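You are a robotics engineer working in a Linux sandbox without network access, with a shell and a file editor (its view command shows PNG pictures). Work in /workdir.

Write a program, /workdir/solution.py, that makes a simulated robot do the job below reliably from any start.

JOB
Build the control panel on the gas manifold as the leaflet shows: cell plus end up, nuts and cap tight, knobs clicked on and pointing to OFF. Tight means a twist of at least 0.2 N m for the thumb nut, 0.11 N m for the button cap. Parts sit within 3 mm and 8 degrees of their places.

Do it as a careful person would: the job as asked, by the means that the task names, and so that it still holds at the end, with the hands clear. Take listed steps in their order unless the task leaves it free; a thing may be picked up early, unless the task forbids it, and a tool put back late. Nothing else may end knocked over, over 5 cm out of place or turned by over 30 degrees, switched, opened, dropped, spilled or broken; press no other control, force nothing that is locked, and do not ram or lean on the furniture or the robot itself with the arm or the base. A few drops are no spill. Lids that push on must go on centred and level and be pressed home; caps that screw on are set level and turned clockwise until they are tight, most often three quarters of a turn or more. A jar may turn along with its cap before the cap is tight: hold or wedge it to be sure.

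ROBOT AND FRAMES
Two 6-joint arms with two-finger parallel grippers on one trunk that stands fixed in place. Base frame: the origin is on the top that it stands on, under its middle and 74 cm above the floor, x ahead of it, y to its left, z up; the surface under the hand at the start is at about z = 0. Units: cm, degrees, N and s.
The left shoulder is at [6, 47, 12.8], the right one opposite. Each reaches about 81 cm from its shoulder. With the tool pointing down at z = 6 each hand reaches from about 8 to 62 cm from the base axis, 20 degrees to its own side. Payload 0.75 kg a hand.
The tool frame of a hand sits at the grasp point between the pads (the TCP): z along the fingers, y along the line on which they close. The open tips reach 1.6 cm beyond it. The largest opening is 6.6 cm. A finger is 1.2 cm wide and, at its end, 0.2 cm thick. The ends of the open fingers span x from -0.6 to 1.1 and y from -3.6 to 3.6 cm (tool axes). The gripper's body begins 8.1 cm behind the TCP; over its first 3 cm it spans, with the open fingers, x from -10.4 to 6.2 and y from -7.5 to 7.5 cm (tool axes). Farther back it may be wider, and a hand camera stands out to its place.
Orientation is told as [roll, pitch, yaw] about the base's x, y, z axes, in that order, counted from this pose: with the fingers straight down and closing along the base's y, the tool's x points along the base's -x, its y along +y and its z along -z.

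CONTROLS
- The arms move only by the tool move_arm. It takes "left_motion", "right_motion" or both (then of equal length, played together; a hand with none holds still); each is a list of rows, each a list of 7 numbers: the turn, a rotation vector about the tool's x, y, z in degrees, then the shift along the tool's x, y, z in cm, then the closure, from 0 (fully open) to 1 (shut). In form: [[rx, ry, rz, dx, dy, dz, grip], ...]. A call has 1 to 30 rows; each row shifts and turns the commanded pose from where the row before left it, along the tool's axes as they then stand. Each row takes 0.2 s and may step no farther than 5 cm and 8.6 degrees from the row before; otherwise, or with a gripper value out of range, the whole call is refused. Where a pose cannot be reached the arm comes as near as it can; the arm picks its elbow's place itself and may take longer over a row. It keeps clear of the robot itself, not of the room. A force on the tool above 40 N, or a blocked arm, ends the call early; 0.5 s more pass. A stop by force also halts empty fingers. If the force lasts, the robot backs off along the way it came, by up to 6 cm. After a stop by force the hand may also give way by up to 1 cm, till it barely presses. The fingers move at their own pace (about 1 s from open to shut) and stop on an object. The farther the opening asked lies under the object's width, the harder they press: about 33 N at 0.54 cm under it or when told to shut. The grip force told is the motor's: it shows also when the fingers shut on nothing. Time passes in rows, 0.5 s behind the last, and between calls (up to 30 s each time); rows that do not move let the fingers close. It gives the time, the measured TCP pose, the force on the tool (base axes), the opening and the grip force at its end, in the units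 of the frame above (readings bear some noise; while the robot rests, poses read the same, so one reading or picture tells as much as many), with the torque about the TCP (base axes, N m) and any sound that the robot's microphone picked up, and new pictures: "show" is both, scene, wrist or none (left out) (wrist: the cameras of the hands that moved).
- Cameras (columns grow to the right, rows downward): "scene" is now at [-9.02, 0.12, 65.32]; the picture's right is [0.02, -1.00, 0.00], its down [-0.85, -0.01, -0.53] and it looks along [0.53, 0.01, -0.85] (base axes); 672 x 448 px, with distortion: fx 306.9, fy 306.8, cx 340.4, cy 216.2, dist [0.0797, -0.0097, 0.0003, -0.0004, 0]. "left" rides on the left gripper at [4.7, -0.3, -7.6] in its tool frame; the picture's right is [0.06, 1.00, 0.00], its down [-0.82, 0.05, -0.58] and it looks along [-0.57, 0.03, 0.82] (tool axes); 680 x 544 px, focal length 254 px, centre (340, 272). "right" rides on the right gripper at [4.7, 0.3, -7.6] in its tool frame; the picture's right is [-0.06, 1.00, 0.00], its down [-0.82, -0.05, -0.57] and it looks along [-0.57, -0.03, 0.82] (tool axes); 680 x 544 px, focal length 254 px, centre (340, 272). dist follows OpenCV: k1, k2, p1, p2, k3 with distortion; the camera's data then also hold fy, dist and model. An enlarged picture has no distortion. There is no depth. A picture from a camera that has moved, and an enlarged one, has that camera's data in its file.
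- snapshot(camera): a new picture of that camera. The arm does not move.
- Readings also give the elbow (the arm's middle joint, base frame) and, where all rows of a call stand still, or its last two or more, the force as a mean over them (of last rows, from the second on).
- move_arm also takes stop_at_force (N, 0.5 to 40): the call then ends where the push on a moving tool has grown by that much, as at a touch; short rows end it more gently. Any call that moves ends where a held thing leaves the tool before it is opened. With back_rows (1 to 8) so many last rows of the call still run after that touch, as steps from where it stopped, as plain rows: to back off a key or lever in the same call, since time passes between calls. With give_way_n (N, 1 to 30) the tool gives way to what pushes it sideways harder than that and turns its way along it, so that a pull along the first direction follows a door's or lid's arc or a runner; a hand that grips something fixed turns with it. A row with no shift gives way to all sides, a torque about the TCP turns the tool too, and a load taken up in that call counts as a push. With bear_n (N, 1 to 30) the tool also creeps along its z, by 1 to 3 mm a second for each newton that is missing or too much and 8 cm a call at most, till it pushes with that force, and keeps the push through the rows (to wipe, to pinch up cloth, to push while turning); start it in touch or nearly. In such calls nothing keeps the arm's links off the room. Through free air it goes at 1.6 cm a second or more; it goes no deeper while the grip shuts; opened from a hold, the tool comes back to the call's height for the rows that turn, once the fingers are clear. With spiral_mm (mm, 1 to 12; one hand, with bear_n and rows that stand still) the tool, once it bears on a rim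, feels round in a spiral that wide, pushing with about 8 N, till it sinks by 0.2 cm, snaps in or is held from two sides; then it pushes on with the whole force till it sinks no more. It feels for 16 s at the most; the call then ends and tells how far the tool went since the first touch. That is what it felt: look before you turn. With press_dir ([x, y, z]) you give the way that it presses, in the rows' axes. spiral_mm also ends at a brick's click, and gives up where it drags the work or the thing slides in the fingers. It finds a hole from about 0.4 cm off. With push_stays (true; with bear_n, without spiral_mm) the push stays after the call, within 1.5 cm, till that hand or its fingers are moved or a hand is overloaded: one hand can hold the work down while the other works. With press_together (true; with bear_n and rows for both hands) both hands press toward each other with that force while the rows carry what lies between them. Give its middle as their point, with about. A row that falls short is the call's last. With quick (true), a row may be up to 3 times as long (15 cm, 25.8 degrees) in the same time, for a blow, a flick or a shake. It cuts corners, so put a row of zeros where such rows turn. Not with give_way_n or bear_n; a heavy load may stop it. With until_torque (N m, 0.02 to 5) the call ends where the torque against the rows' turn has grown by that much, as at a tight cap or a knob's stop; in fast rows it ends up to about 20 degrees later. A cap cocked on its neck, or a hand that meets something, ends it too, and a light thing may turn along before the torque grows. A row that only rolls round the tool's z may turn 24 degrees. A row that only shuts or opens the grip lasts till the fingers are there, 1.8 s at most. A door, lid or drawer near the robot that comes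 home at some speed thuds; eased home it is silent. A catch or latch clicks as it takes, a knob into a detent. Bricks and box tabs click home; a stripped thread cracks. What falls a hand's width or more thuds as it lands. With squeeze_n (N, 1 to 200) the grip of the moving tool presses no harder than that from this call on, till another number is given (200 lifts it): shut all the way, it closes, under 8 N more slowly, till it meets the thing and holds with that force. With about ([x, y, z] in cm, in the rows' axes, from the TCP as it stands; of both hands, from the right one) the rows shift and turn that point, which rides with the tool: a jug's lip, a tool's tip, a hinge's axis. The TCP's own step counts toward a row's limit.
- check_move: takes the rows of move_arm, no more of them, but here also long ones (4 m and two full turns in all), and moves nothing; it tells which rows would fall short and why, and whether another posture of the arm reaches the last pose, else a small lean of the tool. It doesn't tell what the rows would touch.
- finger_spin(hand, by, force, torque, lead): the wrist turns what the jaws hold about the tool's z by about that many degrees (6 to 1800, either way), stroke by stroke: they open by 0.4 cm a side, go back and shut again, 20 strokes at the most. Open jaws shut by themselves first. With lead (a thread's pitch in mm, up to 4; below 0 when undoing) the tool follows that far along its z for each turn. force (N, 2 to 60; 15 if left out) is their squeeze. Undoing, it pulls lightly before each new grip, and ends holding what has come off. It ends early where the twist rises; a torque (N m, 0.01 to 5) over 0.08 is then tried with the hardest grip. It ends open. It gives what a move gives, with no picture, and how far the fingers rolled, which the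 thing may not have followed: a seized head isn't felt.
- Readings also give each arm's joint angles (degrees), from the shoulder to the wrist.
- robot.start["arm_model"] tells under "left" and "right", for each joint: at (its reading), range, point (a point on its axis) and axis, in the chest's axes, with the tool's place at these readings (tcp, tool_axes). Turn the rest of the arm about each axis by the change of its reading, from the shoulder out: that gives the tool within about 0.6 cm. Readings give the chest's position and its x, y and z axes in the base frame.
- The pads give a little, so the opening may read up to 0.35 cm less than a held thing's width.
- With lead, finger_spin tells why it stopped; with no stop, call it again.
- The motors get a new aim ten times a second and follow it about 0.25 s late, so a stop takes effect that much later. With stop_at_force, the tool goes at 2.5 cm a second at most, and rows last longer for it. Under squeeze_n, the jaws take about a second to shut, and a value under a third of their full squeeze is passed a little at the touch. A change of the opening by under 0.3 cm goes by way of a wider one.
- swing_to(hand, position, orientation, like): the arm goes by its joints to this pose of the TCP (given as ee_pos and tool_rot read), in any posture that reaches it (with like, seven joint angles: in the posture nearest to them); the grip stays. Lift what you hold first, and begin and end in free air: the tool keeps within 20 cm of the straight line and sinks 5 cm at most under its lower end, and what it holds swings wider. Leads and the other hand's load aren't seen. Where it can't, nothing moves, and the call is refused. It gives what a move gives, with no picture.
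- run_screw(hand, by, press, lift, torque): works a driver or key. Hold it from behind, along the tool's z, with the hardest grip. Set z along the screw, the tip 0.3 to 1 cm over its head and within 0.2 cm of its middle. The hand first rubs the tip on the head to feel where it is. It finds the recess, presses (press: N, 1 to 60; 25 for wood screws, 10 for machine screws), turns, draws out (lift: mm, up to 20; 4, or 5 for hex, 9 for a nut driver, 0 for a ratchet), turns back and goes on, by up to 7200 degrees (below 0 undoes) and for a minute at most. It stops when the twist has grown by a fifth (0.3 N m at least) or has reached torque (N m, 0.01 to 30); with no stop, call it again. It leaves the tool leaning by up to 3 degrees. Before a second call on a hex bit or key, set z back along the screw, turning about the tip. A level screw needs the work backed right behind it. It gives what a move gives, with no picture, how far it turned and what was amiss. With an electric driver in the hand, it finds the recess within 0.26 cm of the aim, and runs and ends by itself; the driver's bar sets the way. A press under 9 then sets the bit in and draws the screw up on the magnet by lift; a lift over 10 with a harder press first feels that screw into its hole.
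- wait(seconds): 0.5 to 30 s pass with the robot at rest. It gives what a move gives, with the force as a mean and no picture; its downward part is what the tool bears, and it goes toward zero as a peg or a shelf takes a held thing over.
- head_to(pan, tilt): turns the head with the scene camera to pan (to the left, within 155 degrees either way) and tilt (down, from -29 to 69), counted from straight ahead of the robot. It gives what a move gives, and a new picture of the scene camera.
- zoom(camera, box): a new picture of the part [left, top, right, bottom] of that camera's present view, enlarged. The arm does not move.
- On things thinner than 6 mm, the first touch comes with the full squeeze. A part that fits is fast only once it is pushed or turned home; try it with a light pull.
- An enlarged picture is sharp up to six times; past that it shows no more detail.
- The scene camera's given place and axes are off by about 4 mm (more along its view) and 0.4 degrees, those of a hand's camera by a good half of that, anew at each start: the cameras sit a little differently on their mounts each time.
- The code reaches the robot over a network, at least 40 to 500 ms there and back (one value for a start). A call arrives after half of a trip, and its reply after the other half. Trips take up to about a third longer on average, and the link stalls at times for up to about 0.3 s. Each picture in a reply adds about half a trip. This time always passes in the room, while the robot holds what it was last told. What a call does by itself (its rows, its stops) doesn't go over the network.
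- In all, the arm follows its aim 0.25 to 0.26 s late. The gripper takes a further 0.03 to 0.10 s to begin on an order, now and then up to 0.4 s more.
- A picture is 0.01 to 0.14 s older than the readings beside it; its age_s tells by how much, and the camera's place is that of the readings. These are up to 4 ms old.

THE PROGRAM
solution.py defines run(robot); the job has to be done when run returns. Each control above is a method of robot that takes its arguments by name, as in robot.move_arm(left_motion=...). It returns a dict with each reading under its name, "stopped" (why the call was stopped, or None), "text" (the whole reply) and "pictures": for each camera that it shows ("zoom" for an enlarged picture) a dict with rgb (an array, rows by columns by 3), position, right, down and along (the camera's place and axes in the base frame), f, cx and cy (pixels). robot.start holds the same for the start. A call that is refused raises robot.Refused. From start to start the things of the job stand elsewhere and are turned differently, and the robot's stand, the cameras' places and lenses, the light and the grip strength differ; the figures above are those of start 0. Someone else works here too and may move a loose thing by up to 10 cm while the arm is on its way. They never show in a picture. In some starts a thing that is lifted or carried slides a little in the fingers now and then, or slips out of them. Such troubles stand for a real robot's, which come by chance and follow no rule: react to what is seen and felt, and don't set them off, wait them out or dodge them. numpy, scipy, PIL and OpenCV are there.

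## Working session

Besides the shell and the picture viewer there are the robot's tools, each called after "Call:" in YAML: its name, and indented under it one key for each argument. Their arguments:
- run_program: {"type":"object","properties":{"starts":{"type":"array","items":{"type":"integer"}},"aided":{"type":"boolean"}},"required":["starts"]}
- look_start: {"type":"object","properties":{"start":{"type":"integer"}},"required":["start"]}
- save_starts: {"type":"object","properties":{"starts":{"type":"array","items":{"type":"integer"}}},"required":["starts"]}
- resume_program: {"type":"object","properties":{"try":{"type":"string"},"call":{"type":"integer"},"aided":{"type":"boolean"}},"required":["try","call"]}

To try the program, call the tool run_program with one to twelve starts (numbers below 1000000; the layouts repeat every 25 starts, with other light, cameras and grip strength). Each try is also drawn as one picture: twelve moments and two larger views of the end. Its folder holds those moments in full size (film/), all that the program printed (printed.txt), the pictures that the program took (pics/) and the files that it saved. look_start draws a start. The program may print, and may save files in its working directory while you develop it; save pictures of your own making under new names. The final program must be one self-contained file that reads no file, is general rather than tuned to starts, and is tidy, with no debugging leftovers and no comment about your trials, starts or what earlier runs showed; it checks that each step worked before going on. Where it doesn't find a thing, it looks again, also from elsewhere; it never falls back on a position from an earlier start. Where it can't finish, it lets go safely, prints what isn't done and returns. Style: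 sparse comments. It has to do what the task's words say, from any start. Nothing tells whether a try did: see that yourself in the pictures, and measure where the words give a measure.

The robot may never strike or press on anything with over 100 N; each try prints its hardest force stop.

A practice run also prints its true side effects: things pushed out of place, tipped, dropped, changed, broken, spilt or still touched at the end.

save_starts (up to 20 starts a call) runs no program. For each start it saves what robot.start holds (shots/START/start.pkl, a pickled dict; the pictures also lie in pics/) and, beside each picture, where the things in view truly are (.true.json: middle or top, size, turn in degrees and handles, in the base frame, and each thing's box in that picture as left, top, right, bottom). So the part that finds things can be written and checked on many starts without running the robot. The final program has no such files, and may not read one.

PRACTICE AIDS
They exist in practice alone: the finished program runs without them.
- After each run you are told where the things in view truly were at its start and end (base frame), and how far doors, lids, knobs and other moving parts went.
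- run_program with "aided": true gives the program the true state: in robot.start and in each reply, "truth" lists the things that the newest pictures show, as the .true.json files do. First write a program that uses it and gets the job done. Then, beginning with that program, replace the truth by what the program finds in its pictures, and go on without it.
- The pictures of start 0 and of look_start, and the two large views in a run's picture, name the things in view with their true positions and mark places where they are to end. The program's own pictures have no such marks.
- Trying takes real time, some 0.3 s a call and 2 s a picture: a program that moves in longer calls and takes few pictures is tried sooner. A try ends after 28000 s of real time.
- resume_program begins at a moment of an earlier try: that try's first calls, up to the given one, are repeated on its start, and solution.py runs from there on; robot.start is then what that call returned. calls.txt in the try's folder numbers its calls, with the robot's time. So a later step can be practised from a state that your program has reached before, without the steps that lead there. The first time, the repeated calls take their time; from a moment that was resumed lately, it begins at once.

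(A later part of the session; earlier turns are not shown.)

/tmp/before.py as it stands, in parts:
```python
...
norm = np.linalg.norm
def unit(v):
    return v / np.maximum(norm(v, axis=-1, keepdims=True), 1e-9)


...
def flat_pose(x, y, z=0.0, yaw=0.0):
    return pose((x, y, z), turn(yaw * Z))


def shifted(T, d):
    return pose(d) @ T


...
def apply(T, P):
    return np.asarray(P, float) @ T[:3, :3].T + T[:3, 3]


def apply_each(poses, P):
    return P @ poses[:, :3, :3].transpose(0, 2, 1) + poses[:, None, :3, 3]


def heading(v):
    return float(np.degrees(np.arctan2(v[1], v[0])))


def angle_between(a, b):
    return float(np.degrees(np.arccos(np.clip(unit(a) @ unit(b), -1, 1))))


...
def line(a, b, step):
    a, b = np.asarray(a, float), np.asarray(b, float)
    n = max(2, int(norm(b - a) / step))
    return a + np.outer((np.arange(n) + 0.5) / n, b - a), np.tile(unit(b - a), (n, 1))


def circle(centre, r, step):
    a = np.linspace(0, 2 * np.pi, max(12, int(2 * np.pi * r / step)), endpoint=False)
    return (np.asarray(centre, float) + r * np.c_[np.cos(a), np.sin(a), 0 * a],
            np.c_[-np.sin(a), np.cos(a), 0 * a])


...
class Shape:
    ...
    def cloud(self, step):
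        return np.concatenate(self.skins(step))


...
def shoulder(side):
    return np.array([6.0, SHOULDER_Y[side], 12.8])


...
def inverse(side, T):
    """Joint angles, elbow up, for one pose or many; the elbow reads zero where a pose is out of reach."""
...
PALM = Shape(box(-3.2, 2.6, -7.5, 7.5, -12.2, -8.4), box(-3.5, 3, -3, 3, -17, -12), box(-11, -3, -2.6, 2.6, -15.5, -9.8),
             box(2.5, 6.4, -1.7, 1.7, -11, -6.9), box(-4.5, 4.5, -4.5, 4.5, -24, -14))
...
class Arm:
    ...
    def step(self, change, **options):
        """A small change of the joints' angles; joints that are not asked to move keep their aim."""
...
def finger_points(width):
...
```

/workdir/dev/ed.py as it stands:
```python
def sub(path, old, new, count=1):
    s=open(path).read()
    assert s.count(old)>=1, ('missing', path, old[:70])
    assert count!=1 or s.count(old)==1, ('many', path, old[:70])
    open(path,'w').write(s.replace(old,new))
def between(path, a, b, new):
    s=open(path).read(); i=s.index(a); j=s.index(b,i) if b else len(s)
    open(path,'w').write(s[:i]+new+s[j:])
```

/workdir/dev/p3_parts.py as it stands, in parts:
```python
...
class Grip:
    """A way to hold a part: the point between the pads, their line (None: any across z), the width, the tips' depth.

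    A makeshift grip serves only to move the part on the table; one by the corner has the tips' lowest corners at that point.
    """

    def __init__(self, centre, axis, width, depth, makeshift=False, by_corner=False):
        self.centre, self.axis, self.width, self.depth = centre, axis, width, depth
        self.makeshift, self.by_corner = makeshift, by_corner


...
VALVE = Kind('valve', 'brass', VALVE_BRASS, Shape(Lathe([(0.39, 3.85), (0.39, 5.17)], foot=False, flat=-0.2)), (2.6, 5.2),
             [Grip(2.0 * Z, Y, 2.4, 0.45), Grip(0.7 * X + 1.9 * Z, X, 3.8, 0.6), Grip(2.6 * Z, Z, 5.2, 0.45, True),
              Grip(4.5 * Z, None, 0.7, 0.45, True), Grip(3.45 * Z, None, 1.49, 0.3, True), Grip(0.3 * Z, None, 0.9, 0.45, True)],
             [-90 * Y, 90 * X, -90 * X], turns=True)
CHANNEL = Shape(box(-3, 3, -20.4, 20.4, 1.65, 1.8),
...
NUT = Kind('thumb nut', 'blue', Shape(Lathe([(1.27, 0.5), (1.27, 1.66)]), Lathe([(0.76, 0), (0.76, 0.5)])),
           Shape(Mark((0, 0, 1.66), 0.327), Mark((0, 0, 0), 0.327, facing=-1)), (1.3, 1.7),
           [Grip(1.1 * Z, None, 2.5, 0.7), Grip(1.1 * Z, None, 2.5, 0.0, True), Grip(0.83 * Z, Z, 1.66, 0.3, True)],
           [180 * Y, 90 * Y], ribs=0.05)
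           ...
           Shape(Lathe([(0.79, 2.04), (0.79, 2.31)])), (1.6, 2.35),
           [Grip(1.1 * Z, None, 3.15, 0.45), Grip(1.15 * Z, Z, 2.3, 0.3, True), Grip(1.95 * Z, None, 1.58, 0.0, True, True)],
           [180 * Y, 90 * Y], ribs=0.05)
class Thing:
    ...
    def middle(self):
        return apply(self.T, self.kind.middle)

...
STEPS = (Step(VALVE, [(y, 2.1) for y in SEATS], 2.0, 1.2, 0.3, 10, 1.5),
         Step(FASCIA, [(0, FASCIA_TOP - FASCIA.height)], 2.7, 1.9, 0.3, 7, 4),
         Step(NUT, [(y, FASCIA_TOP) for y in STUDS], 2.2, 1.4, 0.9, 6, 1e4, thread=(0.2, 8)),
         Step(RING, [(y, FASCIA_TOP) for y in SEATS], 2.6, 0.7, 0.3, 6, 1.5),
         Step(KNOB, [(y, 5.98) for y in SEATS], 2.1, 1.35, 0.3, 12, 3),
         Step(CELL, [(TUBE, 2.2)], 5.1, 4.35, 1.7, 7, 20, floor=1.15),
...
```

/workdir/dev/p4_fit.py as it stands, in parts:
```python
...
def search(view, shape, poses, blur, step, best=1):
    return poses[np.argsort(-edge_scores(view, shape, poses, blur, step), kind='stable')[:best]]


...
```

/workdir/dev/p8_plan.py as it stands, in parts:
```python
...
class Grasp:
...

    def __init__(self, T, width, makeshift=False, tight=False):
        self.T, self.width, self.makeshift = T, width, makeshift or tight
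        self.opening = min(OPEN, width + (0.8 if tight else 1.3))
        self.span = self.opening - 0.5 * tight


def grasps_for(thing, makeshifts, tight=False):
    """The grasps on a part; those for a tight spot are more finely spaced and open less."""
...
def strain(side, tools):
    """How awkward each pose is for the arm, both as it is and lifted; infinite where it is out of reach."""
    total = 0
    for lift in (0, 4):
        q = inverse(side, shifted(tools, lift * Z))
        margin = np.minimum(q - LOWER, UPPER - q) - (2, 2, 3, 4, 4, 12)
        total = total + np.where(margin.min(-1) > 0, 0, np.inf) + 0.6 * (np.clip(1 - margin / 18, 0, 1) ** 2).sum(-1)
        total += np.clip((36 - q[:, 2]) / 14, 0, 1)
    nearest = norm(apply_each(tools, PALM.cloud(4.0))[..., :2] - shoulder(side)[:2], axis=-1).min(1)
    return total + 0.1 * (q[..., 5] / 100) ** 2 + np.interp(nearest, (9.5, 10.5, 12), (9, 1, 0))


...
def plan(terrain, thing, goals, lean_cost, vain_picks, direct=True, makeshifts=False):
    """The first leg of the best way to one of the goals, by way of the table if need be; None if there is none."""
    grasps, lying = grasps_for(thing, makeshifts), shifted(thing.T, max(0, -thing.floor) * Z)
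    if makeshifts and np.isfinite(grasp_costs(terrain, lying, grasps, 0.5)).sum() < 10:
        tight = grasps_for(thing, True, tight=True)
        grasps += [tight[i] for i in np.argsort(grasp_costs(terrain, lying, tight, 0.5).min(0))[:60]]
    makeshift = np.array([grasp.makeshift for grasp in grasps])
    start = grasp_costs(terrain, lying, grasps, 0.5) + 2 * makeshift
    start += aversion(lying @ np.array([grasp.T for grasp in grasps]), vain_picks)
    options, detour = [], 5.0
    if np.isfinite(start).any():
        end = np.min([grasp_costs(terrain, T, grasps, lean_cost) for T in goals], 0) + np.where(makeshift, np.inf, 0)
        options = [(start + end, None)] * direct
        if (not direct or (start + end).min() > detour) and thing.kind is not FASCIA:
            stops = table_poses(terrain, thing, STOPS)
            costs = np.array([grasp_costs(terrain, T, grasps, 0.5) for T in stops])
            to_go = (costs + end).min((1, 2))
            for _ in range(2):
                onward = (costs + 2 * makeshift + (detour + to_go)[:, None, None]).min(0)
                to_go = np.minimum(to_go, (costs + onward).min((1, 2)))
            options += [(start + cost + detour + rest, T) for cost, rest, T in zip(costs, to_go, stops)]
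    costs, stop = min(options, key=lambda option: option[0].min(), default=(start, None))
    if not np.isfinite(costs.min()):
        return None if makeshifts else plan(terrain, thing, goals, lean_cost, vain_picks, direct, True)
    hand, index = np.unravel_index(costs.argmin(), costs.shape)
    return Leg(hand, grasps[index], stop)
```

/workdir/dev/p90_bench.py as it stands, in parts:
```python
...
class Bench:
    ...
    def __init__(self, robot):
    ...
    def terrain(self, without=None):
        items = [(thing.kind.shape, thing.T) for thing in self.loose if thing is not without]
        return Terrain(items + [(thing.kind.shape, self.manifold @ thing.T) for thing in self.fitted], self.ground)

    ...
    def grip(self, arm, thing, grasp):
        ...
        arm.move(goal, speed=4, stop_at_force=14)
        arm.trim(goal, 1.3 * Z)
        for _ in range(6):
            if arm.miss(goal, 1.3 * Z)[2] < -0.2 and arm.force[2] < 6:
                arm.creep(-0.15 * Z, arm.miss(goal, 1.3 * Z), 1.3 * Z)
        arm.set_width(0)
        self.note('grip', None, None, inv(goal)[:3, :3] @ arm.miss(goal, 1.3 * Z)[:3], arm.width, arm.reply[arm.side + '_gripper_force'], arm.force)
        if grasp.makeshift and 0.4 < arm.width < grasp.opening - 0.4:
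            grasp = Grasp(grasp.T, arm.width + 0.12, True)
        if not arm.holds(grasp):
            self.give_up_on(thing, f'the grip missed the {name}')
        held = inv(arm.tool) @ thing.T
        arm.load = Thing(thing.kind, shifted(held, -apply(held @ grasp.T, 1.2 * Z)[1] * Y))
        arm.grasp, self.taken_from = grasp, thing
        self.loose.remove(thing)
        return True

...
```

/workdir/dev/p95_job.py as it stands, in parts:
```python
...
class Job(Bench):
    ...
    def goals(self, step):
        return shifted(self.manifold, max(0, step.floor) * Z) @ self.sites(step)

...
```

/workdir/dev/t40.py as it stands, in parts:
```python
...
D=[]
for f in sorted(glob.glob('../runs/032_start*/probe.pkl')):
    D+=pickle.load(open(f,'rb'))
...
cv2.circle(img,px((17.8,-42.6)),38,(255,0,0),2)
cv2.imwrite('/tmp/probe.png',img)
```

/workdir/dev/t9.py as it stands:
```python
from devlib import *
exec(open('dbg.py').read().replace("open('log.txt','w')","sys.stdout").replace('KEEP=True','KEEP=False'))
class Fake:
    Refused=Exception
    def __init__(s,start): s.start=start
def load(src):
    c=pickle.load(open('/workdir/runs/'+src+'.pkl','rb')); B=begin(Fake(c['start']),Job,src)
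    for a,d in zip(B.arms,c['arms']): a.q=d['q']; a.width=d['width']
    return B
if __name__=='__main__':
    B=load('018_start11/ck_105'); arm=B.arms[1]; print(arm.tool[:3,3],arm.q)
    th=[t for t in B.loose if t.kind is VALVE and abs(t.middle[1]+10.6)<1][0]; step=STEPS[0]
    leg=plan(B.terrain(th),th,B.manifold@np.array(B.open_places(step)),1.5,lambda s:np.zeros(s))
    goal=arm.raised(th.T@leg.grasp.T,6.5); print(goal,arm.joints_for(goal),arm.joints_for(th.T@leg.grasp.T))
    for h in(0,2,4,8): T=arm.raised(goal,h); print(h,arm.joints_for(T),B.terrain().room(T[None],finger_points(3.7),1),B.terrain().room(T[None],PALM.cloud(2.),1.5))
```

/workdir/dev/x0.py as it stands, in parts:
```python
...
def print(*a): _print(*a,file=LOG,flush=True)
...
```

Call:
resume_program:
  try: "031_start114"
  call: 393

```text
start 114: the program ran to its end; ended at 911 s after 179 calls; force stops 0; side effects: none; picture: runs/033_start114/film.png
truly, at the start (base frame, cm): panel fascia middle [22.1, 4.7, 0.9], turned -90.0 degrees; gas valve middle [16.0, -31.8, 2.6], turned -135.0 degrees; dial ring middle [11.6, 20.2, 0.6], turned 95.0 degrees; gas valve middle [42.6, -16.6, 2.6], turned 10.0 degrees; dial ring middle [49.6, 31.4, 0.6], turned -9.0 degrees; gas valve middle [8.8, -10.5, 2.6], turned -93.0 degrees; dial ring middle [17.7, 32.9, 0.6], turned -145.0 degrees; gas valve middle [39.4, -28.9, 2.6], turned 45.0 degrees; dial ring middle [41.3, 53.0, 0.6], turned 149.0 degrees; igniter cell middle [47.1, -0.6, 2.5], turned -164.0 degrees; valve knob middle [26.5, 45.7, 1.3], turned -173.0 degrees; valve knob middle [42.7, 21.9, 1.3], turned -18.0 degrees; valve knob middle [42.2, 10.4, 1.3], turned 76.0 degrees; valve knob middle [40.2, 37.8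, 1.3], turned 116.0 degrees; thumb nut middle [45.1, -5.7, 0.9], turned 99.0 degrees; thumb nut middle [27.1, -42.5, 0.9], turned -140.0 degrees
truly, at the end (base frame, cm): panel fascia middle [35.2, 4.9, 4.5], turned -90.0 degrees; gas valve middle [35.9, -1.9, 4.7], turned -90.0 degrees; dial ring middle [11.6, 20.2, 0.6], turned 95.0 degrees; gas valve middle [36.0, 5.0, 4.7], turned -90.0 degrees; dial ring middle [49.6, 31.4, 0.6], turned -9.0 degrees; gas valve middle [35.9, 11.7, 4.7], turned -90.0 degrees; dial ring middle [17.7, 32.9, 0.6], turned -145.0 degrees; gas valve middle [36.0, 18.5, 4.7], turned -90.0 degrees; dial ring middle [41.3, 53.0, 0.6], turned 149.0 degrees; igniter cell middle [47.1, -0.6, 2.5], turned -164.0 degrees; valve knob middle [26.5, 45.7, 1.3], turned -173.0 degrees; valve knob middle [42.7, 21.9, 1.3], turned -18.0 degrees; valve knob middle [42.2, 10.4, 1.3], turned 76.0 degrees; valve knob middle [40.2, 37.8, 1.3], turned 116.0 degrees; thumb nut middle [35.2, -13.9, 6.3], turned -172.0 degrees; thumb nut middle [17.1, -42.7, 0.9], turned -132.0 degrees
```

```bash
cd /workdir/runs/033_start114; echo >> ../../dev/p90_bench.py; cat log.txt | cut -c1-200 | head; cd ../../dev; cat > t41.py <<'E'
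import pickle,glob,re,collections
import numpy as np
exec(''.join(open(f).read() for f in sorted(glob.glob('p[0-9]*.py'))))
np.set_printoptions(precision=2,suppress=True,linewidth=200)
D=pickle.load(open('../runs/033_start114/probe.pkl','rb'))
print(len(D),sum('every row' in t for T,w,t in D))
for T,w,t in D:
    m=re.search(r'short by ([\d.]+) cm',t)
    if 'every' in t or (m and 'row 3 (' in t and float(m.group(1))<0.9):
        print(w,T[:3,3],'lean %.0f'%angle_between(T[:3,2],-Z),'x',T[:3,0],inverse('right',T).round(),t[-130:][:60] if 'every' not in t else 'OK', m and m.group(1))
E
python3 t41.py | head -50; python3 mont.py 2>&1 | head -5; cat mont.py
```

```text
[ 17.76 -42.63   0.85]
 808.7 #001 scene
 812.0 #002 hand
 817.2 #003 hand
169
169 17
2.5 [ 19.06 -41.96   1.74] lean 66 x [-0.36 -0.17  0.92] [ 24.  39. 115.  -2.  92.  -0.] OK None
2.5 [ 19.19 -42.33   1.75] lean 66 x [-0.4  -0.07  0.91] [ 15.  38. 116.   3.  92.   2.] OK None
2.5 [ 19.21 -42.71   1.75] lean 66 x [-0.4   0.03  0.91] [  6.  38. 117.   8.  91.   4.] OK None
2.5 [ 18.56 -42.46   1.47] lean 66 x [-0.4  -0.07  0.91] [ 15.  38. 117.   3.  91.   2.] OK None
2.5 [ 18.97 -42.     1.93] lean 59 x [-0.47 -0.22  0.86] [ 24.  33. 119.  -2.  88.  -0.] OK None
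2.5 [ 19.09 -42.34   1.93] lean 59 x [-0.51 -0.09  0.85] [ 15.  33. 119.   3.  87.   2.] OK None
2.5 [ 18.51 -42.47   1.57] lean 59 x [-0.51 -0.09  0.85] [ 15.  33. 120.   3.  86.   2.] OK None
2.5 [ 18.97 -42.37   2.11] lean 51 x [-0.62 -0.12  0.78] [ 16.  26. 122.   3.  83.   3.] OK None
2.5 [ 18.44 -42.48   1.67] lean 51 x [-0.62 -0.12  0.78] [ 16.  27. 123.   3.  81.   3.] OK None
2.5 [ 18.83 -42.39   2.26] lean 44 x [-0.71 -0.14  0.69] [ 16.  20. 126.   3.  78.   3.] OK None
2.5 [ 18.36 -42.5    1.75] lean 44 x [-0.71 -0.14  0.69] [ 16.  21. 127.   3.  76.   3.] OK None
2.5 [ 18.68 -42.42   2.39] lean 36 x [-0.79 -0.16  0.59] [ 16.  14. 129.   2.  73.   4.] OK None
2.5 [ 18.27 -42.51   1.83] lean 36 x [-0.79 -0.16  0.59] [ 17.  14. 131.   2.  71.   4.] OK None
2.5 [ 18.5  -42.46   2.51] lean 29 x [-0.86 -0.17  0.48] [ 17.   7. 133.   2.  68.   4.] OK None
2.5 [ 18.18 -42.53   1.89] lean 29 x [-0.86 -0.17  0.48] [ 17.   8. 134.   2.  66.   4.] OK None
2.5 [ 18.32 -42.49   2.59] lean 21 x [-0.91 -0.18  0.36] [ 18.   0. 137.   2.  63.   5.] OK None
2.5 [ 18.12 -42.53   2.66] lean 14 x [-0.95 -0.19  0.24] [ 19.  -7. 142.   1.  59.   6.] OK None
Traceback (most recent call last):
  File "/workdir/dev/mont.py", line 14, in <module>
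    mont(sys.argv[3:],int(sys.argv[1]),float(sys.argv[2]))
                          ~~~~~~~~^^^
IndexError: list index out of range
import sys, numpy as np
from PIL import Image, ImageDraw
def mont(files,cols,scale=1.0,out='/tmp/a.png'):
    ims=[Image.open(f).convert('RGB') if isinstance(f,str) else Image.fromarray(f) for f in files]
    w=int(max(i.width for i in ims)*scale);h=int(max(i.height for i in ims)*scale)
    rows=(len(ims)+cols-1)//cols
    M=Image.new('RGB',(w*cols,h*rows))
    for k,i in enumerate(ims):
        i=i.resize((int(i.width*scale),int(i.height*scale)),Image.LANCZOS)
        if isinstance(files[k],str): ImageDraw.Draw(i).text((3,3),files[k].split('/')[-1],fill=(255,255,0))
        M.paste(i,(k%cols*w,k//cols*h))
    M.save(out)
if __name__=='__main__':
    mont(sys.argv[3:],int(sys.argv[1]),float(sys.argv[2]))
```

```bash
cd /workdir/dev; python3 mont.py 2 1.0 ../runs/033_start114/n00[1-3].jpg; cat >> t41.py <<'E'
print()
for T,w,t in D:
    m=re.search(r'short by ([\d.]+) cm',t)
    if 'every' not in t and 20<angle_between(T[:3,2],-Z)<50: print(w,T[:3,3],'lean %.0f'%angle_between(T[:3,2],-Z),'x',T[:3,0],inverse('right',T).round(),t[28:70], m and m.group(1))
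E
python3 t41.py | sed -n 19,70p
```

```text
2.5 [ 18.74 -42.11   2.26] lean 44 x [-0.65 -0.31  0.69] [ 24.  20. 126.  -2.  78.  -0.]  row 2, 3 (row 2: the arm would meet the r 0.3
2.5 [ 18.57 -41.87   2.25] lean 44 x [-0.55 -0.46  0.7 ] [ 33.  20. 126.  -7.  77.  -4.]  row 2, 3 (row 2: the arm would meet the r 1.2
2.5 [ 18.31 -42.34   1.75] lean 44 x [-0.65 -0.31  0.69] [ 24.  21. 127.  -2.  76.  -0.]  row 2, 3 (row 2: the arm would meet the r 1.1
2.5 [ 18.86 -42.69   2.26] lean 44 x [-0.72  0.05  0.69] [  8.  19. 127.   8.  77.   7.]  row 2, 3 (row 2: the arm would meet the r 0.3
2.5 [ 18.21 -42.2    1.75] lean 44 x [-0.55 -0.46  0.7 ] [ 33.  20. 128.  -7.  76.  -4.]  row 2, 3 (row 2: the arm would meet the r 1.9
2.5 [ 18.35 -41.68   2.24] lean 45 x [-0.41 -0.59  0.7 ] [ 41.  19. 128. -12.  76.  -7.]  row 2, 3 (row 2: the arm would meet the r 1.5
2.5 [ 18.37 -42.66   1.76] lean 44 x [-0.72  0.05  0.69] [  8.  20. 128.   8.  75.   6.]  row 2, 3 (row 2: the arm would meet the r 1.0
2.5 [ 18.8  -42.98   2.26] lean 44 x [-0.69  0.23  0.69] [ -1.  18. 129.  12.  76.  10.]  row 2, 3 (row 2: the arm would meet the r 0.9
2.5 [ 18.59 -42.18   2.39] lean 36 x [-0.72 -0.35  0.59] [ 24.  14. 129.  -2.  73.  -1.]  row 2, 3 (row 2: the arm would meet the r 0.5
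2.5 [ 18.09 -42.09   1.74] lean 45 x [-0.41 -0.59  0.7 ] [ 41.  20. 129. -13.  75.  -7.]  row 2, 3 (row 2: the arm would meet the r 2.2
2.5 [ 18.34 -42.82   1.76] lean 44 x [-0.69  0.23  0.69] [ -0.  19. 130.  13.  74.  10.]  row 2, 3 (row 2: the arm would meet the r 1.6
2.5 [ 18.08 -41.55   2.24] lean 45 x [-0.24 -0.67  0.71] [ 50.  18. 131. -17.  75. -10.]  row 2, 3 (row 2: the arm would meet the r 1.5
2.5 [ 18.67 -43.24   2.26] lean 44 x [-0.61  0.39  0.69] [ -9.  16. 132.  17.  74.  13.]  row 2, 3 (row 2: the arm would meet the r 1.5
2.5 [ 18.23 -42.38   1.83] lean 36 x [-0.72 -0.35  0.59] [ 24.  14. 130.  -2.  72.  -1.]  row 2, 3 (row 2: the arm would meet the r 1.3
2.5 [ 18.45 -41.97   2.39] lean 37 x [-0.61 -0.52  0.6 ] [ 32.  14. 130.  -7.  73.  -5.]  row 2, 3 (row 2: the arm would meet the r 1.2
2.5 [ 18.69 -42.68   2.4 ] lean 36 x [-0.81  0.05  0.59] [  9.  13. 130.   7.  72.   8.]  row 2, 3 (row 2: the arm would meet the r 0.4
2.5 [ 17.94 -42.02   1.74] lean 45 x [-0.24 -0.67  0.71] [ 49.  18. 132. -18.  73. -10.]  row 2, 3 (row 2: the arm would meet the r 2.2
2.5 [ 18.27 -42.97   1.76] lean 44 x [-0.61  0.39  0.69] [ -9.  17. 133.  18.  72.  12.]  row 2, 3 (row 2: the arm would meet the r 2.2
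2.5 [ 18.15 -42.26   1.82] lean 37 x [-0.61 -0.52  0.6 ] [ 32.  14. 131.  -7.  71.  -5.]  row 2, 3 (row 2: the arm would meet the r 2.1
2.5 [ 18.26 -41.81   2.38] lean 37 x [-0.45 -0.66  0.6 ] [ 40.  13. 132. -12.  72.  -9.]  row 2, 3 (row 2: the arm would meet the r 1.7
2.5 [ 18.28 -42.66   1.83] lean 36 x [-0.81  0.05  0.59] [  9.  13. 132.   7.  71.   8.]  row 2, 3 (row 2: the arm would meet the r 1.2
2.5 [ 18.65 -42.93   2.4 ] lean 36 x [-0.77  0.25  0.59] [  1.  12. 132.  12.  71.  12.]  row 2, 3 (row 2: the arm would meet the r 1.0
2.5 [ 18.04 -42.17   1.82] lean 37 x [-0.45 -0.66  0.6 ] [ 39.  13. 133. -12.  70.  -9.]  row 2, 3 (row 2: the arm would meet the r 2.4
2.5 [ 18.03 -41.7    2.37] lean 37 x [-0.26 -0.75  0.61] [ 48.  11. 134. -16.  70. -13.]  row 2, 3 (row 2: the arm would meet the r 1.6
2.5 [ 18.26 -42.8    1.83] lean 36 x [-0.77  0.25  0.59] [  1.  12. 133.  12.  69.  12.]  row 2, 3 (row 2: the arm would meet the r 1.6
2.5 [ 18.54 -43.16   2.4 ] lean 36 x [-0.68  0.44  0.59] [ -7.  10. 135.  17.  69.  16.]  row 2, 3 (row 2: the arm would meet the r 1.7
2.5 [ 17.79 -41.49   2.23] lean 45 x [-0.06 -0.7   0.71] [ 58.  16. 134. -22.  72. -13.]  row 2, 3 (row 2: the arm would meet the r 1.6
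2.5 [ 18.43 -42.26   2.5 ] lean 29 x [-0.79 -0.38  0.48] [ 24.   7. 133.  -2.  68.  -1.]  row 2, 3 (row 2: the arm would meet the r 0.7
2.5 [ 17.91 -42.1    1.82] lean 37 x [-0.26 -0.75  0.61] [ 47.  12. 135. -17.  69. -13.]  row 2, 3 (row 2: the arm would meet the r 2.4
2.5 [ 18.19 -42.93   1.83] lean 36 x [-0.68  0.44  0.59] [ -6.  10. 136.  17.  68.  15.]  row 2, 3 (row 2: the arm would meet the r 2.3
2.5 [ 18.14 -42.42   1.89] lean 29 x [-0.79 -0.38  0.48] [ 24.   8. 134.  -2.  67.  -1.]  row 2, 3 (row 2: the arm would meet the r 1.5
2.5 [ 18.32 -42.09   2.5 ] lean 29 x [-0.66 -0.57  0.49] [ 31.   7. 134.  -7.  68.  -6.]  row 2, 3 (row 2: the arm would meet the r 1.4
2.5 [ 17.78 -41.99   1.74] lean 45 x [-0.06 -0.7   0.71] [ 57.  16. 135. -23.  71. -13.]  row 2, 3 (row 2: the arm would meet the r 2.2
2.5 [ 18.52 -42.67   2.51] lean 29 x [-0.88  0.05  0.48] [ 10.   6. 134.   7.  68.   9.]  row 2, 3 (row 2: the arm would meet the r 0.7
2.5 [ 18.48 -43.47   2.26] lean 44 x [-0.49  0.53  0.69] [-18.  14. 136.  22.  71.  15.]  row 2, 3 (row 2: the arm would meet the r 1.7
2.5 [ 18.16 -41.95   2.49] lean 30 x [-0.49 -0.72  0.49] [ 38.   6. 135. -11.  67. -11.]  row 2, 3 (row 2: the arm would meet the r 1.7
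2.5 [ 18.48 -42.87   2.51] lean 29 x [-0.83  0.28  0.48] [  3.   5. 136.  11.  66.  14.]  row 2, 3 (row 2: the arm would meet the r 1.2
2.5 [ 18.07 -42.32   1.89] lean 29 x [-0.66 -0.57  0.49] [ 31.   8. 135.  -7.  66.  -6.]  row 2, 3 (row 2: the arm would meet the r 2.2
2.5 [ 17.97 -41.86   2.49] lean 30 x [-0.28 -0.82  0.5 ] [ 45.   4. 138. -15.  66. -16.]  row 2, 3 (row 2: the arm would meet the r 1.7
2.5 [ 18.39 -43.06   2.51] lean 29 x [-0.74  0.48  0.48] [ -4.   3. 138.  15.  65.  19.]  row 2, 3 (row 2: the arm would meet the r 1.7
2.5 [ 18.18 -42.65   1.89] lean 29 x [-0.88  0.05  0.48] [ 10.   7. 135.   7.  66.   9.]  row 2, 3 (row 2: the arm would meet the r 1.4
2.5 [ 17.98 -42.25   1.89] lean 30 x [-0.49 -0.72  0.49] [ 38.   7. 136. -11.  65. -11.]  row 2, 3 (row 2: the arm would meet the r 2.6
2.5 [ 18.16 -42.77   1.89] lean 29 x [-0.83  0.28  0.48] [  3.   6. 137.  11.  65.  14.]  row 2, 3 (row 2: the arm would meet the r 1.9
2.5 [ 17.88 -42.2    1.88] lean 30 x [-0.28 -0.82  0.5 ] [ 45.   5. 138. -16.  64. -16.]  row 2, 3 (row 2: the arm would meet the r 2.5
2.5 [ 18.16 -43.1    1.75] lean 44 x [-0.49  0.53  0.69] [-17.  14. 137.  23.  70.  15.]  row 2, 3 (row 2: the arm would meet the r 2.3
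2.5 [ 18.48 -43.47   2.26] lean 44 x [ 0.49 -0.53 -0.69] [ -18.   14.  136.   22.   71. -165.]  row 2, 3 (row 2: the arm would meet the r 2.1
2.5 [ 18.11 -42.87   1.89] lean 29 x [-0.74  0.48  0.48] [ -4.   4. 139.  16.  63.  19.]  row 2, 3 (row 2: the arm would meet the r 2.3
2.5 [ 17.78 -41.65   2.37] lean 38 x [-0.06 -0.79  0.61] [ 55.   9. 137. -21.  68. -17.]  row 2, 3 (row 2: the arm would meet the r 1.6
2.5 [ 18.26 -42.34   2.59] lean 21 x [-0.83 -0.41  0.37] [ 24.   0. 137.  -2.  64.  -1.]  row 2, 3 (row 2: the arm would meet the r 1.1
2.5 [ 17.77 -42.08   1.81] lean 38 x [-0.06 -0.79  0.61] [ 55.   9. 138. -22.  67. -16.]  row 2, 3 (row 2: the arm would meet the r 2.4
2.5 [ 17.91 -42.04   2.58] lean 22 x [-0.3  -0.87  0.38] [ 42.  -3. 141. -14.  62. -21.]  row 2, 3 (row 2: the arm would meet the r 1.8
```

View /tmp/a.png

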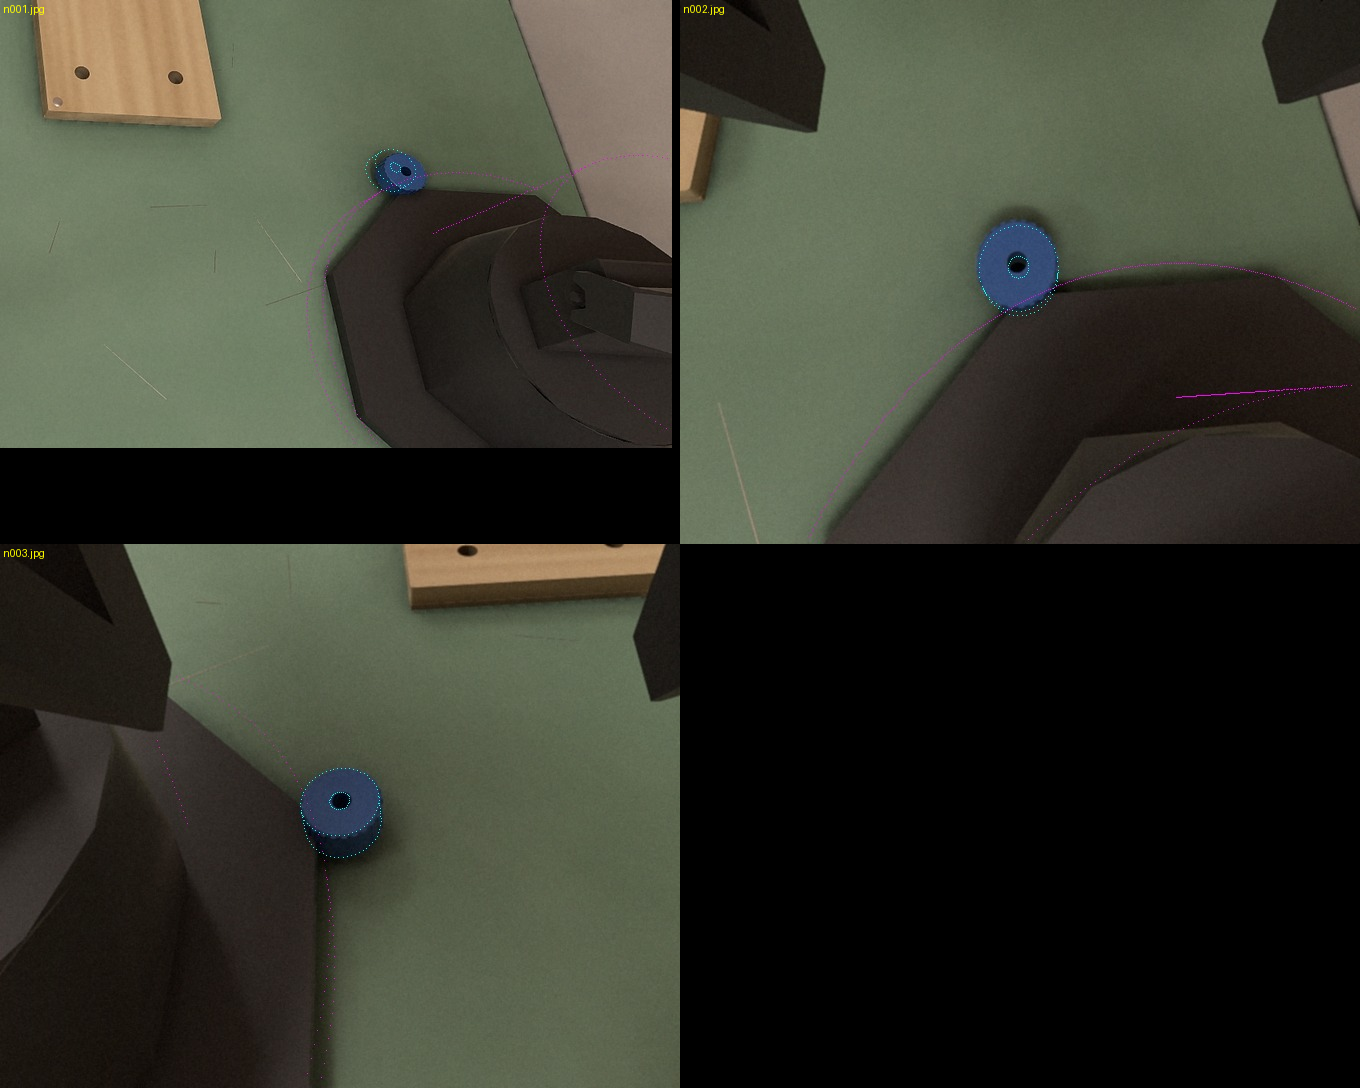

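```bash
cd /workdir/dev; cat > t42.py <<'E'
import pickle,glob,re,collections
import numpy as np
exec(''.join(open(f).read() for f in sorted(glob.glob('p[0-9]*.py'))))
np.set_printoptions(precision=2,suppress=True,linewidth=200)
rows=[]
for f in sorted(glob.glob('../runs/032_start*/probe.pkl')):
    for T,r in pickle.load(open(f,'rb')):
        t=r.get('text','')
        if 'joint' in t: continue
        rows.append((T,3.96,'every' in t,t,0))
for T,w,t in pickle.load(open('../runs/033_start114/probe.pkl','rb')):
    if 'joint' in t: continue
    rows.append((T,w+1.3,'every' in t,t,1))
S=shoulder('right')[:2]
F=[]
for T,w,ok,t,s in rows:
    P=apply(T,finger_points(round(w,2))); tip=apply(T,np.array([(0.26,y*w/2,1.6) for y in(1,-1)]))
    pal=apply(T,PALM.cloud(4.0))
    m=re.search(r'short by ([\d.]+) cm',t)
    F.append((norm(P[:,:2]-S,axis=1).min(),norm(tip[:,:2]-S,axis=1).min(),norm(pal[:,:2]-S,axis=1).min(),ok,s,float(m.group(1)) if m else 0,norm(T[:2,3]-S)))
F=np.array(F)
img=np.full((800,1500,3),255,np.uint8)
for k,col in enumerate((0,1)):
    for v in range(8,19):
        cv2.line(img,(k*750+int((v-8)*60),0),(k*750+int((v-8)*60),800),(220,220,220),1); cv2.putText(img,str(v),(k*750+int((v-8)*60),795),0,.4,(0,0,0))
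    for v in range(7,24): cv2.line(img,(0,int(780-(v-7)*45)),(1500,int(780-(v-7)*45)),(220,220,220),1); cv2.putText(img,str(v),(0,int(780-(v-7)*45)),0,.4,(0,0,0))
    for f in F:
        if f[col]<20: cv2.circle(img,(k*750+int((f[col]-8)*60),int(780-(f[2]-7)*45)),3,(0,160,0) if f[3] else (0,0,255),-1 if f[4]==0 else 1)
cv2.imwrite('/tmp/probe.png',img)
E
python3 t42.py
```

```text
(no output)
```

View /tmp/probe.png

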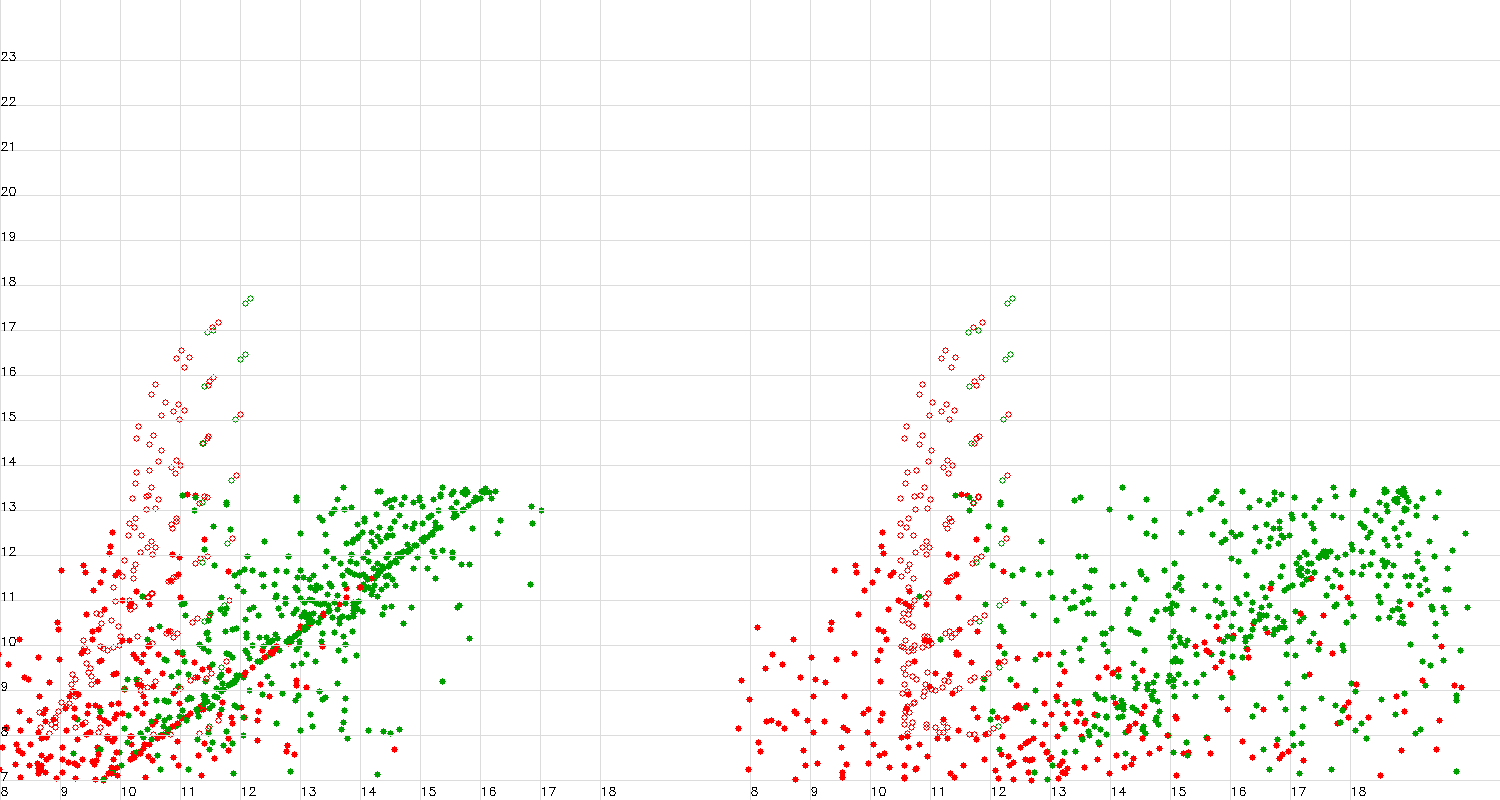

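```bash
cd /workdir/dev; cat >> t42.py <<'E'
for w0 in (None,5.2,6.6,7.4):
  for tz in (1.6,0.5,-0.5):
    d=np.array([norm(apply(T,np.array([(0.26,y*(w0 or w)/2,tz) for y in(1,-1)]))[:,:2]-S,axis=1).min() for T,w,ok,t,s in rows])
    m=F[:,2]>10.5; ok=F[:,3]>0
    ths=np.arange(10,14,0.05); e=[((d[m]>t)!=ok[m]).sum() for t in ths]
    print(w0,tz,m.sum(),min(e),ths[np.argmin(e)].round(2))
d=np.array([norm(apply(T,np.array([(0.26,y*3.3,1.6) for y in(1,-1)]))[:,:2]-S,axis=1).min() for T,w,ok,t,s in rows])
for i in np.argsort(d):
    if F[i,2]>10.5 and 11<d[i]<12.8: print('%.2f'%d[i],int(F[i,3]),F[i,5],int(F[i,4]),end=' | ')
E
python3 t42.py
```

```text
None 1.6 422 24 11.9
None 0.5 422 29 12.8
None -0.5 422 33 13.15
5.2 1.6 422 28 12.0
5.2 0.5 422 32 12.55
5.2 -0.5 422 37 13.4
6.6 1.6 422 29 11.65
6.6 0.5 422 37 12.4
6.6 -0.5 422 40 13.05
7.4 1.6 422 32 11.65
7.4 0.5 422 35 12.45
7.4 -0.5 422 44 12.75
11.01 0 1.6 1 | 11.02 0 1.8 1 | 11.05 0 2.0 1 | 11.08 0 1.9 1 | 11.13 0 2.1 1 | 11.14 1 0.0 0 | 11.38 1 0.0 0 | 11.40 0 0.4 1 | 11.42 0 0.3 1 | 11.45 0 6.0 1 | 11.48 0 5.4 1 | 11.51 1 0.0 1 | 11.53 0 1.4 1 | 11.55 0 1.2 1 | 11.57 0 1.2 1 | 11.58 0 6.0 0 | 11.59 0 1.1 1 | 11.62 0 0.9 1 | 11.65 0 0.8 1 | 11.70 1 0.0 0 | 11.73 1 0.0 1 | 11.74 1 0.0 1 | 11.77 1 0.0 1 | 11.77 1 0.0 0 | 11.80 1 0.0 1 | 11.83 1 0.0 0 | 11.85 1 0.0 1 | 11.86 1 0.0 0 | 11.88 0 0.5 1 | 11.89 0 0.7 1 | 11.90 1 0.0 0 | 11.91 1 0.0 1 | 11.91 0 0.8 1 | 11.93 1 0.0 0 | 11.95 0 1.1 1 | 12.00 0 1.3 1 | 12.01 1 0.0 0 | 12.05 1 0.0 0 | 12.06 0 1.5 1 | 12.06 1 0.0 0 | 12.06 0 6.2 0 | 12.20 1 0.0 0 | 12.21 1 0.0 0 | 12.24 1 0.0 1 | 12.26 1 0.0 1 | 12.28 1 0.0 1 | 12.31 1 0.0 1 | 12.34 1 0.0 1 | 12.35 0 6.2 0 | 12.37 1 0.0 1 | 12.37 1 0.0 0 | 12.39 0 0.7 1 | 12.41 0 0.5 1 | 12.43 0 0.3 1 | 12.46 0 6.0 1 | 12.48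 1 0.0 1 | 12.51 1 0.0 1 | 12.53 1 0.0 0 | 12.54 1 0.0 0 | 12.57 1 0.0 0 | 12.63 1 0.0 0 | 12.70 1 0.0 0 | 12.71 1 0.0 0 | 12.75 1 0.0 0 | 
```

```bash
cd /workdir/dev; python3 - <<'E'
from ed import *
sub('p8_plan.py','''    nearest = norm(apply_each(tools, PALM.cloud(4.0))[..., :2] - shoulder(side)[:2], axis=-1).min(1)
    return total + 0.1 * (q[..., 5] / 100) ** 2 + np.interp(nearest, (9.5, 10.5, 12), (9, 1, 0))
''','''    palm, tips = (norm(apply_each(tools, points)[..., :2] - shoulder(side)[:2], axis=-1).min(1)
                  for points in (PALM.cloud(4.0), finger_points(4.5)[:12]))
    total += np.interp(palm, (9.5, 10.5, 12), (9, 1, 0)) + np.interp(tips, (11, 12.4, 13), (20, 2, 0))
    return total + 0.1 * (q[..., 5] / 100) ** 2
''')
sub('p8_plan.py','''    grasps, lying = grasps_for(thing, makeshifts), shifted(thing.T, max(0, -thing.floor) * Z)
''','''    makeshifts = makeshifts or len(vain_picks) > 2
    grasps, lying = grasps_for(thing, makeshifts), shifted(thing.T, max(0, -thing.floor) * Z)
''')
E
cat > t43.py <<'E'
from t9 import *
import time
B=load('031_start114/ck_393'); nut=[t for t in B.loose if t.kind is NUT][0]; step=STEPS[2]; picks=[]
for k in range(7):
    t=time.time(); leg=plan(B.terrain(nut),nut,B.goals(step),step.lean_cost,picks); T=nut.T@leg.grasp.T
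    print(leg.hand,T[:3,3],T[:3,0],'lean %.0f'%angle_between(T[:3,2],-Z),leg.grasp.makeshift,leg.grasp.opening,norm(apply(T,finger_points(4.5)[:12])[:,:2]-(6,-47),axis=1).min().round(2),round(time.time()-t,1))
    picks.append((leg.hand,T))
E
python3 t43.py
```

```text
1 [ 18.78 -42.2    2.26] [-0.67 -0.26  0.69] lean 44 True 3.3 12.16 2.7
1 [ 18.78 -42.2    2.26] [-0.67 -0.26  0.69] lean 44 True 3.3 12.16 2.6
1 [ 18.78 -42.2    2.26] [-0.67 -0.26  0.69] lean 44 True 3.3 12.16 2.6
1 [ 18.78 -42.2    2.26] [-0.67 -0.26  0.69] lean 44 True 3.3 12.16 2.6
1 [ 18.78 -42.2    2.26] [-0.67 -0.26  0.69] lean 44 True 3.3 12.16 2.6
1 [ 18.78 -42.2    2.26] [-0.67 -0.26  0.69] lean 44 True 3.3 12.16 3.0
1 [ 18.78 -42.2    2.26] [-0.67 -0.26  0.69] lean 44 True 3.3 12.16 2.5
```

```bash
cd /workdir/dev; ls ../runs/031_start116/ck* | tr '\n' ' '; grep -v "  step " ../runs/031_start116/log.txt | grep "PLAN\|^ck" | head -8 | cut -c1-200; python3 - <<'E'
from ed import *
sub('p3_parts.py','''             [Grip(2.0 * Z, Y, 2.4, 0.45), Grip(0.7 * X + 1.9 * Z, X, 3.8, 0.6), Grip(2.6 * Z, Z, 5.2, 0.45, True),
              Grip(4.5 * Z, None, 0.7, 0.45, True), Grip(3.45 * Z, None, 1.49, 0.3, True), Grip(0.3 * Z, None, 0.9, 0.45, True)],
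''','''             [Grip(2.0 * Z, Y, 2.4, 0.45), Grip(0.7 * X + 1.9 * Z, X, 3.8, 0.6), Grip(2.6 * Z, Z, 5.2, 0.45, 1),
              Grip(2.2 * Z, unit(X + Y), 3.15, 0.7, 1), Grip(2.2 * Z, unit(X - Y), 3.15, 0.7, 1),
              Grip(3.45 * Z, None, 1.49, 0.3, 2), Grip(4.5 * Z, None, 0.7, 0.45, 3), Grip(0.3 * Z, None, 0.9, 0.45, 3)],
''')
s=open('p3_parts.py').read()
s=s.replace('0.0, True, True)','0.0, 1, True)').replace('0.0, True)','0.0, 1)').replace('0.3, True)','0.3, 1)').replace('makeshift=False, by_corner','makeshift=0, by_corner')
s=s.replace('''    A makeshift grip serves only to move the part on the table; one by the corner has the tips' lowest corners at that point.
''','''    A makeshift grip serves only to move the part on the table; the higher its number, the poorer it is.
    A grip by the corner has the tips' lowest corners at that point.
''')
open('p3_parts.py','w').write(s)
sub('p8_plan.py','''def __init__(self, T, width, makeshift=False, tight=False):
        self.T, self.width, self.makeshift = T, width, makeshift or tight''','''def __init__(self, T, width, makeshift=0, tight=False):
        self.T, self.width, self.makeshift = T, width, makeshift + tight''')
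sub('p90_bench.py','arm.width + 0.12, True)','arm.width + 0.12, grasp.makeshift)')
E
grep -n "Grip(" p3_parts.py; cat > t44.py <<'E'
from t9 import *
import time,glob
src=sorted(glob.glob('../runs/031_start116/ck_*.pkl'),key=lambda f:int(f.split('_')[-1][:-4]))[0][8:-4]
B=load(src); v=max([t for t in B.loose if t.kind is VALVE],key=lambda t:t.middle[0]); step=STEPS[0]
print(v.middle,heading(v.T[:3,0]),heading(v.middle-shoulder('right')))
T0=v.T.copy()
for yaw in range(0,91,10):
    v.T=T0@flat_pose(0,0,0,yaw)
    t=time.time(); leg=plan(B.terrain(v),v,B.goals(step),step.lean_cost,[]); T=v.T@leg.grasp.T
    print(yaw,leg.hand,T[:3,3],T[:3,1],'lean %.0f'%angle_between(T[:3,2],-Z),leg.grasp.makeshift,leg.grasp.width,leg.grasp.opening,inverse('right',T).round(),round(time.time()-t,1))
E
python3 t44.py
```

```text
../runs/031_start116/ck_105.pkl ../runs/031_start116/ck_149.pkl ../runs/031_start116/ck_193.pkl ../runs/031_start116/ck_203.pkl ../runs/031_start116/ck_217.pkl ../runs/031_start116/ck_226.pkl ../runs/031_start116/ck_232.pkl ../runs/031_start116/ck_238.pkl ../runs/031_start116/ck_244.pkl ../runs/031_start116/ck_250.pkl ../runs/031_start116/ck_256.pkl ../runs/031_start116/ck_262.pkl ../runs/031_start116/ck_268.pkl ../runs/031_start116/ck_45.pkl ../runs/031_start116/ck_61.pkl ../runs/031_start116/ck_64.pkl ck 45
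  89.7     PLAN valve right [ 67.89 -23.49   2.6 ] 1.0 -> (array([17.7,  0.9,  0. ]), np.float64(1.0)) width 0.7 lean 37
ck 61
 137.0     PLAN valve right [ 45.87 -41.3    2.6 ] 1.0 -> None width 2.4 lean 0
ck 64
 160.5     PLAN valve right [ 45.84 -40.66   2.38] 1.0 -> None width 2.4 lean 0
ck 105
 216.8     PLAN valve right [ 48.7  -14.86   2.6 ] 1.0 -> None width 2.4 lean 8
72:             [Grip(2.0 * Z, Y, 2.4, 0.45), Grip(0.7 * X + 1.9 * Z, X, 3.8, 0.6), Grip(2.6 * Z, Z, 5.2, 0.45, 1),
73:              Grip(2.2 * Z, unit(X + Y), 3.15, 0.7, 1), Grip(2.2 * Z, unit(X - Y), 3.15, 0.7, 1),
74:              Grip(3.45 * Z, None, 1.49, 0.3, 2), Grip(4.5 * Z, None, 0.7, 0.45, 3), Grip(0.3 * Z, None, 0.9, 0.45, 3)],
81:              (20.6, 1.8), [Grip(y * Y + Z, X, 6.0, 0.4) for y in (0, -2, 2, -4, 4)], [], turns=True)
84:           [Grip(1.1 * Z, None, 2.5, 0.7), Grip(1.1 * Z, None, 2.5, 0.0, 1), Grip(0.83 * Z, Z, 1.66, 0.3, 1)],
90:            [Grip(0.65 * Z, None, 4.8, 0.3), Grip(0.6 * Z, None, 4.8, 0.0, 1)], [180 * Y, 90 * Y])
95:            [Grip(1.8 * Z, None, 3.5, 0.35), Grip(1.3 * Z, Z, 2.6, 0.3, 1)], [180 * Y, 94 * Y], turns=True)
101:            [Grip(4.1 * Z, None, 1.42, 0.2), Grip(3.9 * Z, None, 1.42, 0.05), Grip(2.5 * Z, Z, 5.0, 0.3, 1)], [90 * Y])
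104:           [Grip(1.1 * Z, None, 3.15, 0.45), Grip(1.15 * Z, Z, 2.3, 0.3, 1), Grip(1.95 * Z, None, 1.58, 0.0, 1, True)],
[ 67.89 -23.49   2.6 ] -92.29757112902007 20.796135329444233
0 1 [ 67.2  -23.65   5.42] [-0.22  0.98 -0.  ] lean 45 3 0.7 2.0 [ 23.  52.  62. -19.  23.  25.] 3.5
10 1 [ 67.36 -23.72   5.5 ] [-0.39  0.92 -0.  ] lean 37 3 0.7 2.0 [20. 55. 53.  3. 35. -4.] 3.7
20 1 [ 67.12 -23.74   4.48] [-0.3   0.95 -0.  ] lean 45 2 1.49 2.79 [22. 52. 63. -8. 20. 11.] 3.5
30 1 [ 67.2  -23.65   5.42] [-0.22  0.98 -0.  ] lean 45 3 0.7 2.0 [ 23.  52.  62. -19.  23.  25.] 3.5
40 1 [ 67.36 -23.72   5.5 ] [-0.39  0.92 -0.  ] lean 37 3 0.7 2.0 [20. 55. 53.  3. 35. -4.] 3.5
50 1 [ 67.12 -23.74   4.48] [-0.3   0.95 -0.  ] lean 45 2 1.49 2.79 [22. 52. 63. -8. 20. 11.] 3.4
60 1 [ 67.2  -23.65   5.42] [-0.22  0.98 -0.  ] lean 45 3 0.7 2.0 [ 23.  52.  62. -19.  23.  25.] 3.5
70 1 [ 67.36 -23.72   5.5 ] [-0.39  0.92 -0.  ] lean 37 3 0.7 2.0 [20. 55. 53.  3. 35. -4.] 3.6
80 1 [ 67.12 -23.74   4.48] [-0.3   0.95 -0.  ] lean 45 2 1.49 2.79 [22. 52. 63. -8. 20. 11.] 3.7
90 1 [ 67.2  -23.65   5.42] [-0.22  0.98 -0.  ] lean 45 3 0.7 2.0 [ 23.  52.  62. -19.  23.  25.] 3.6
```

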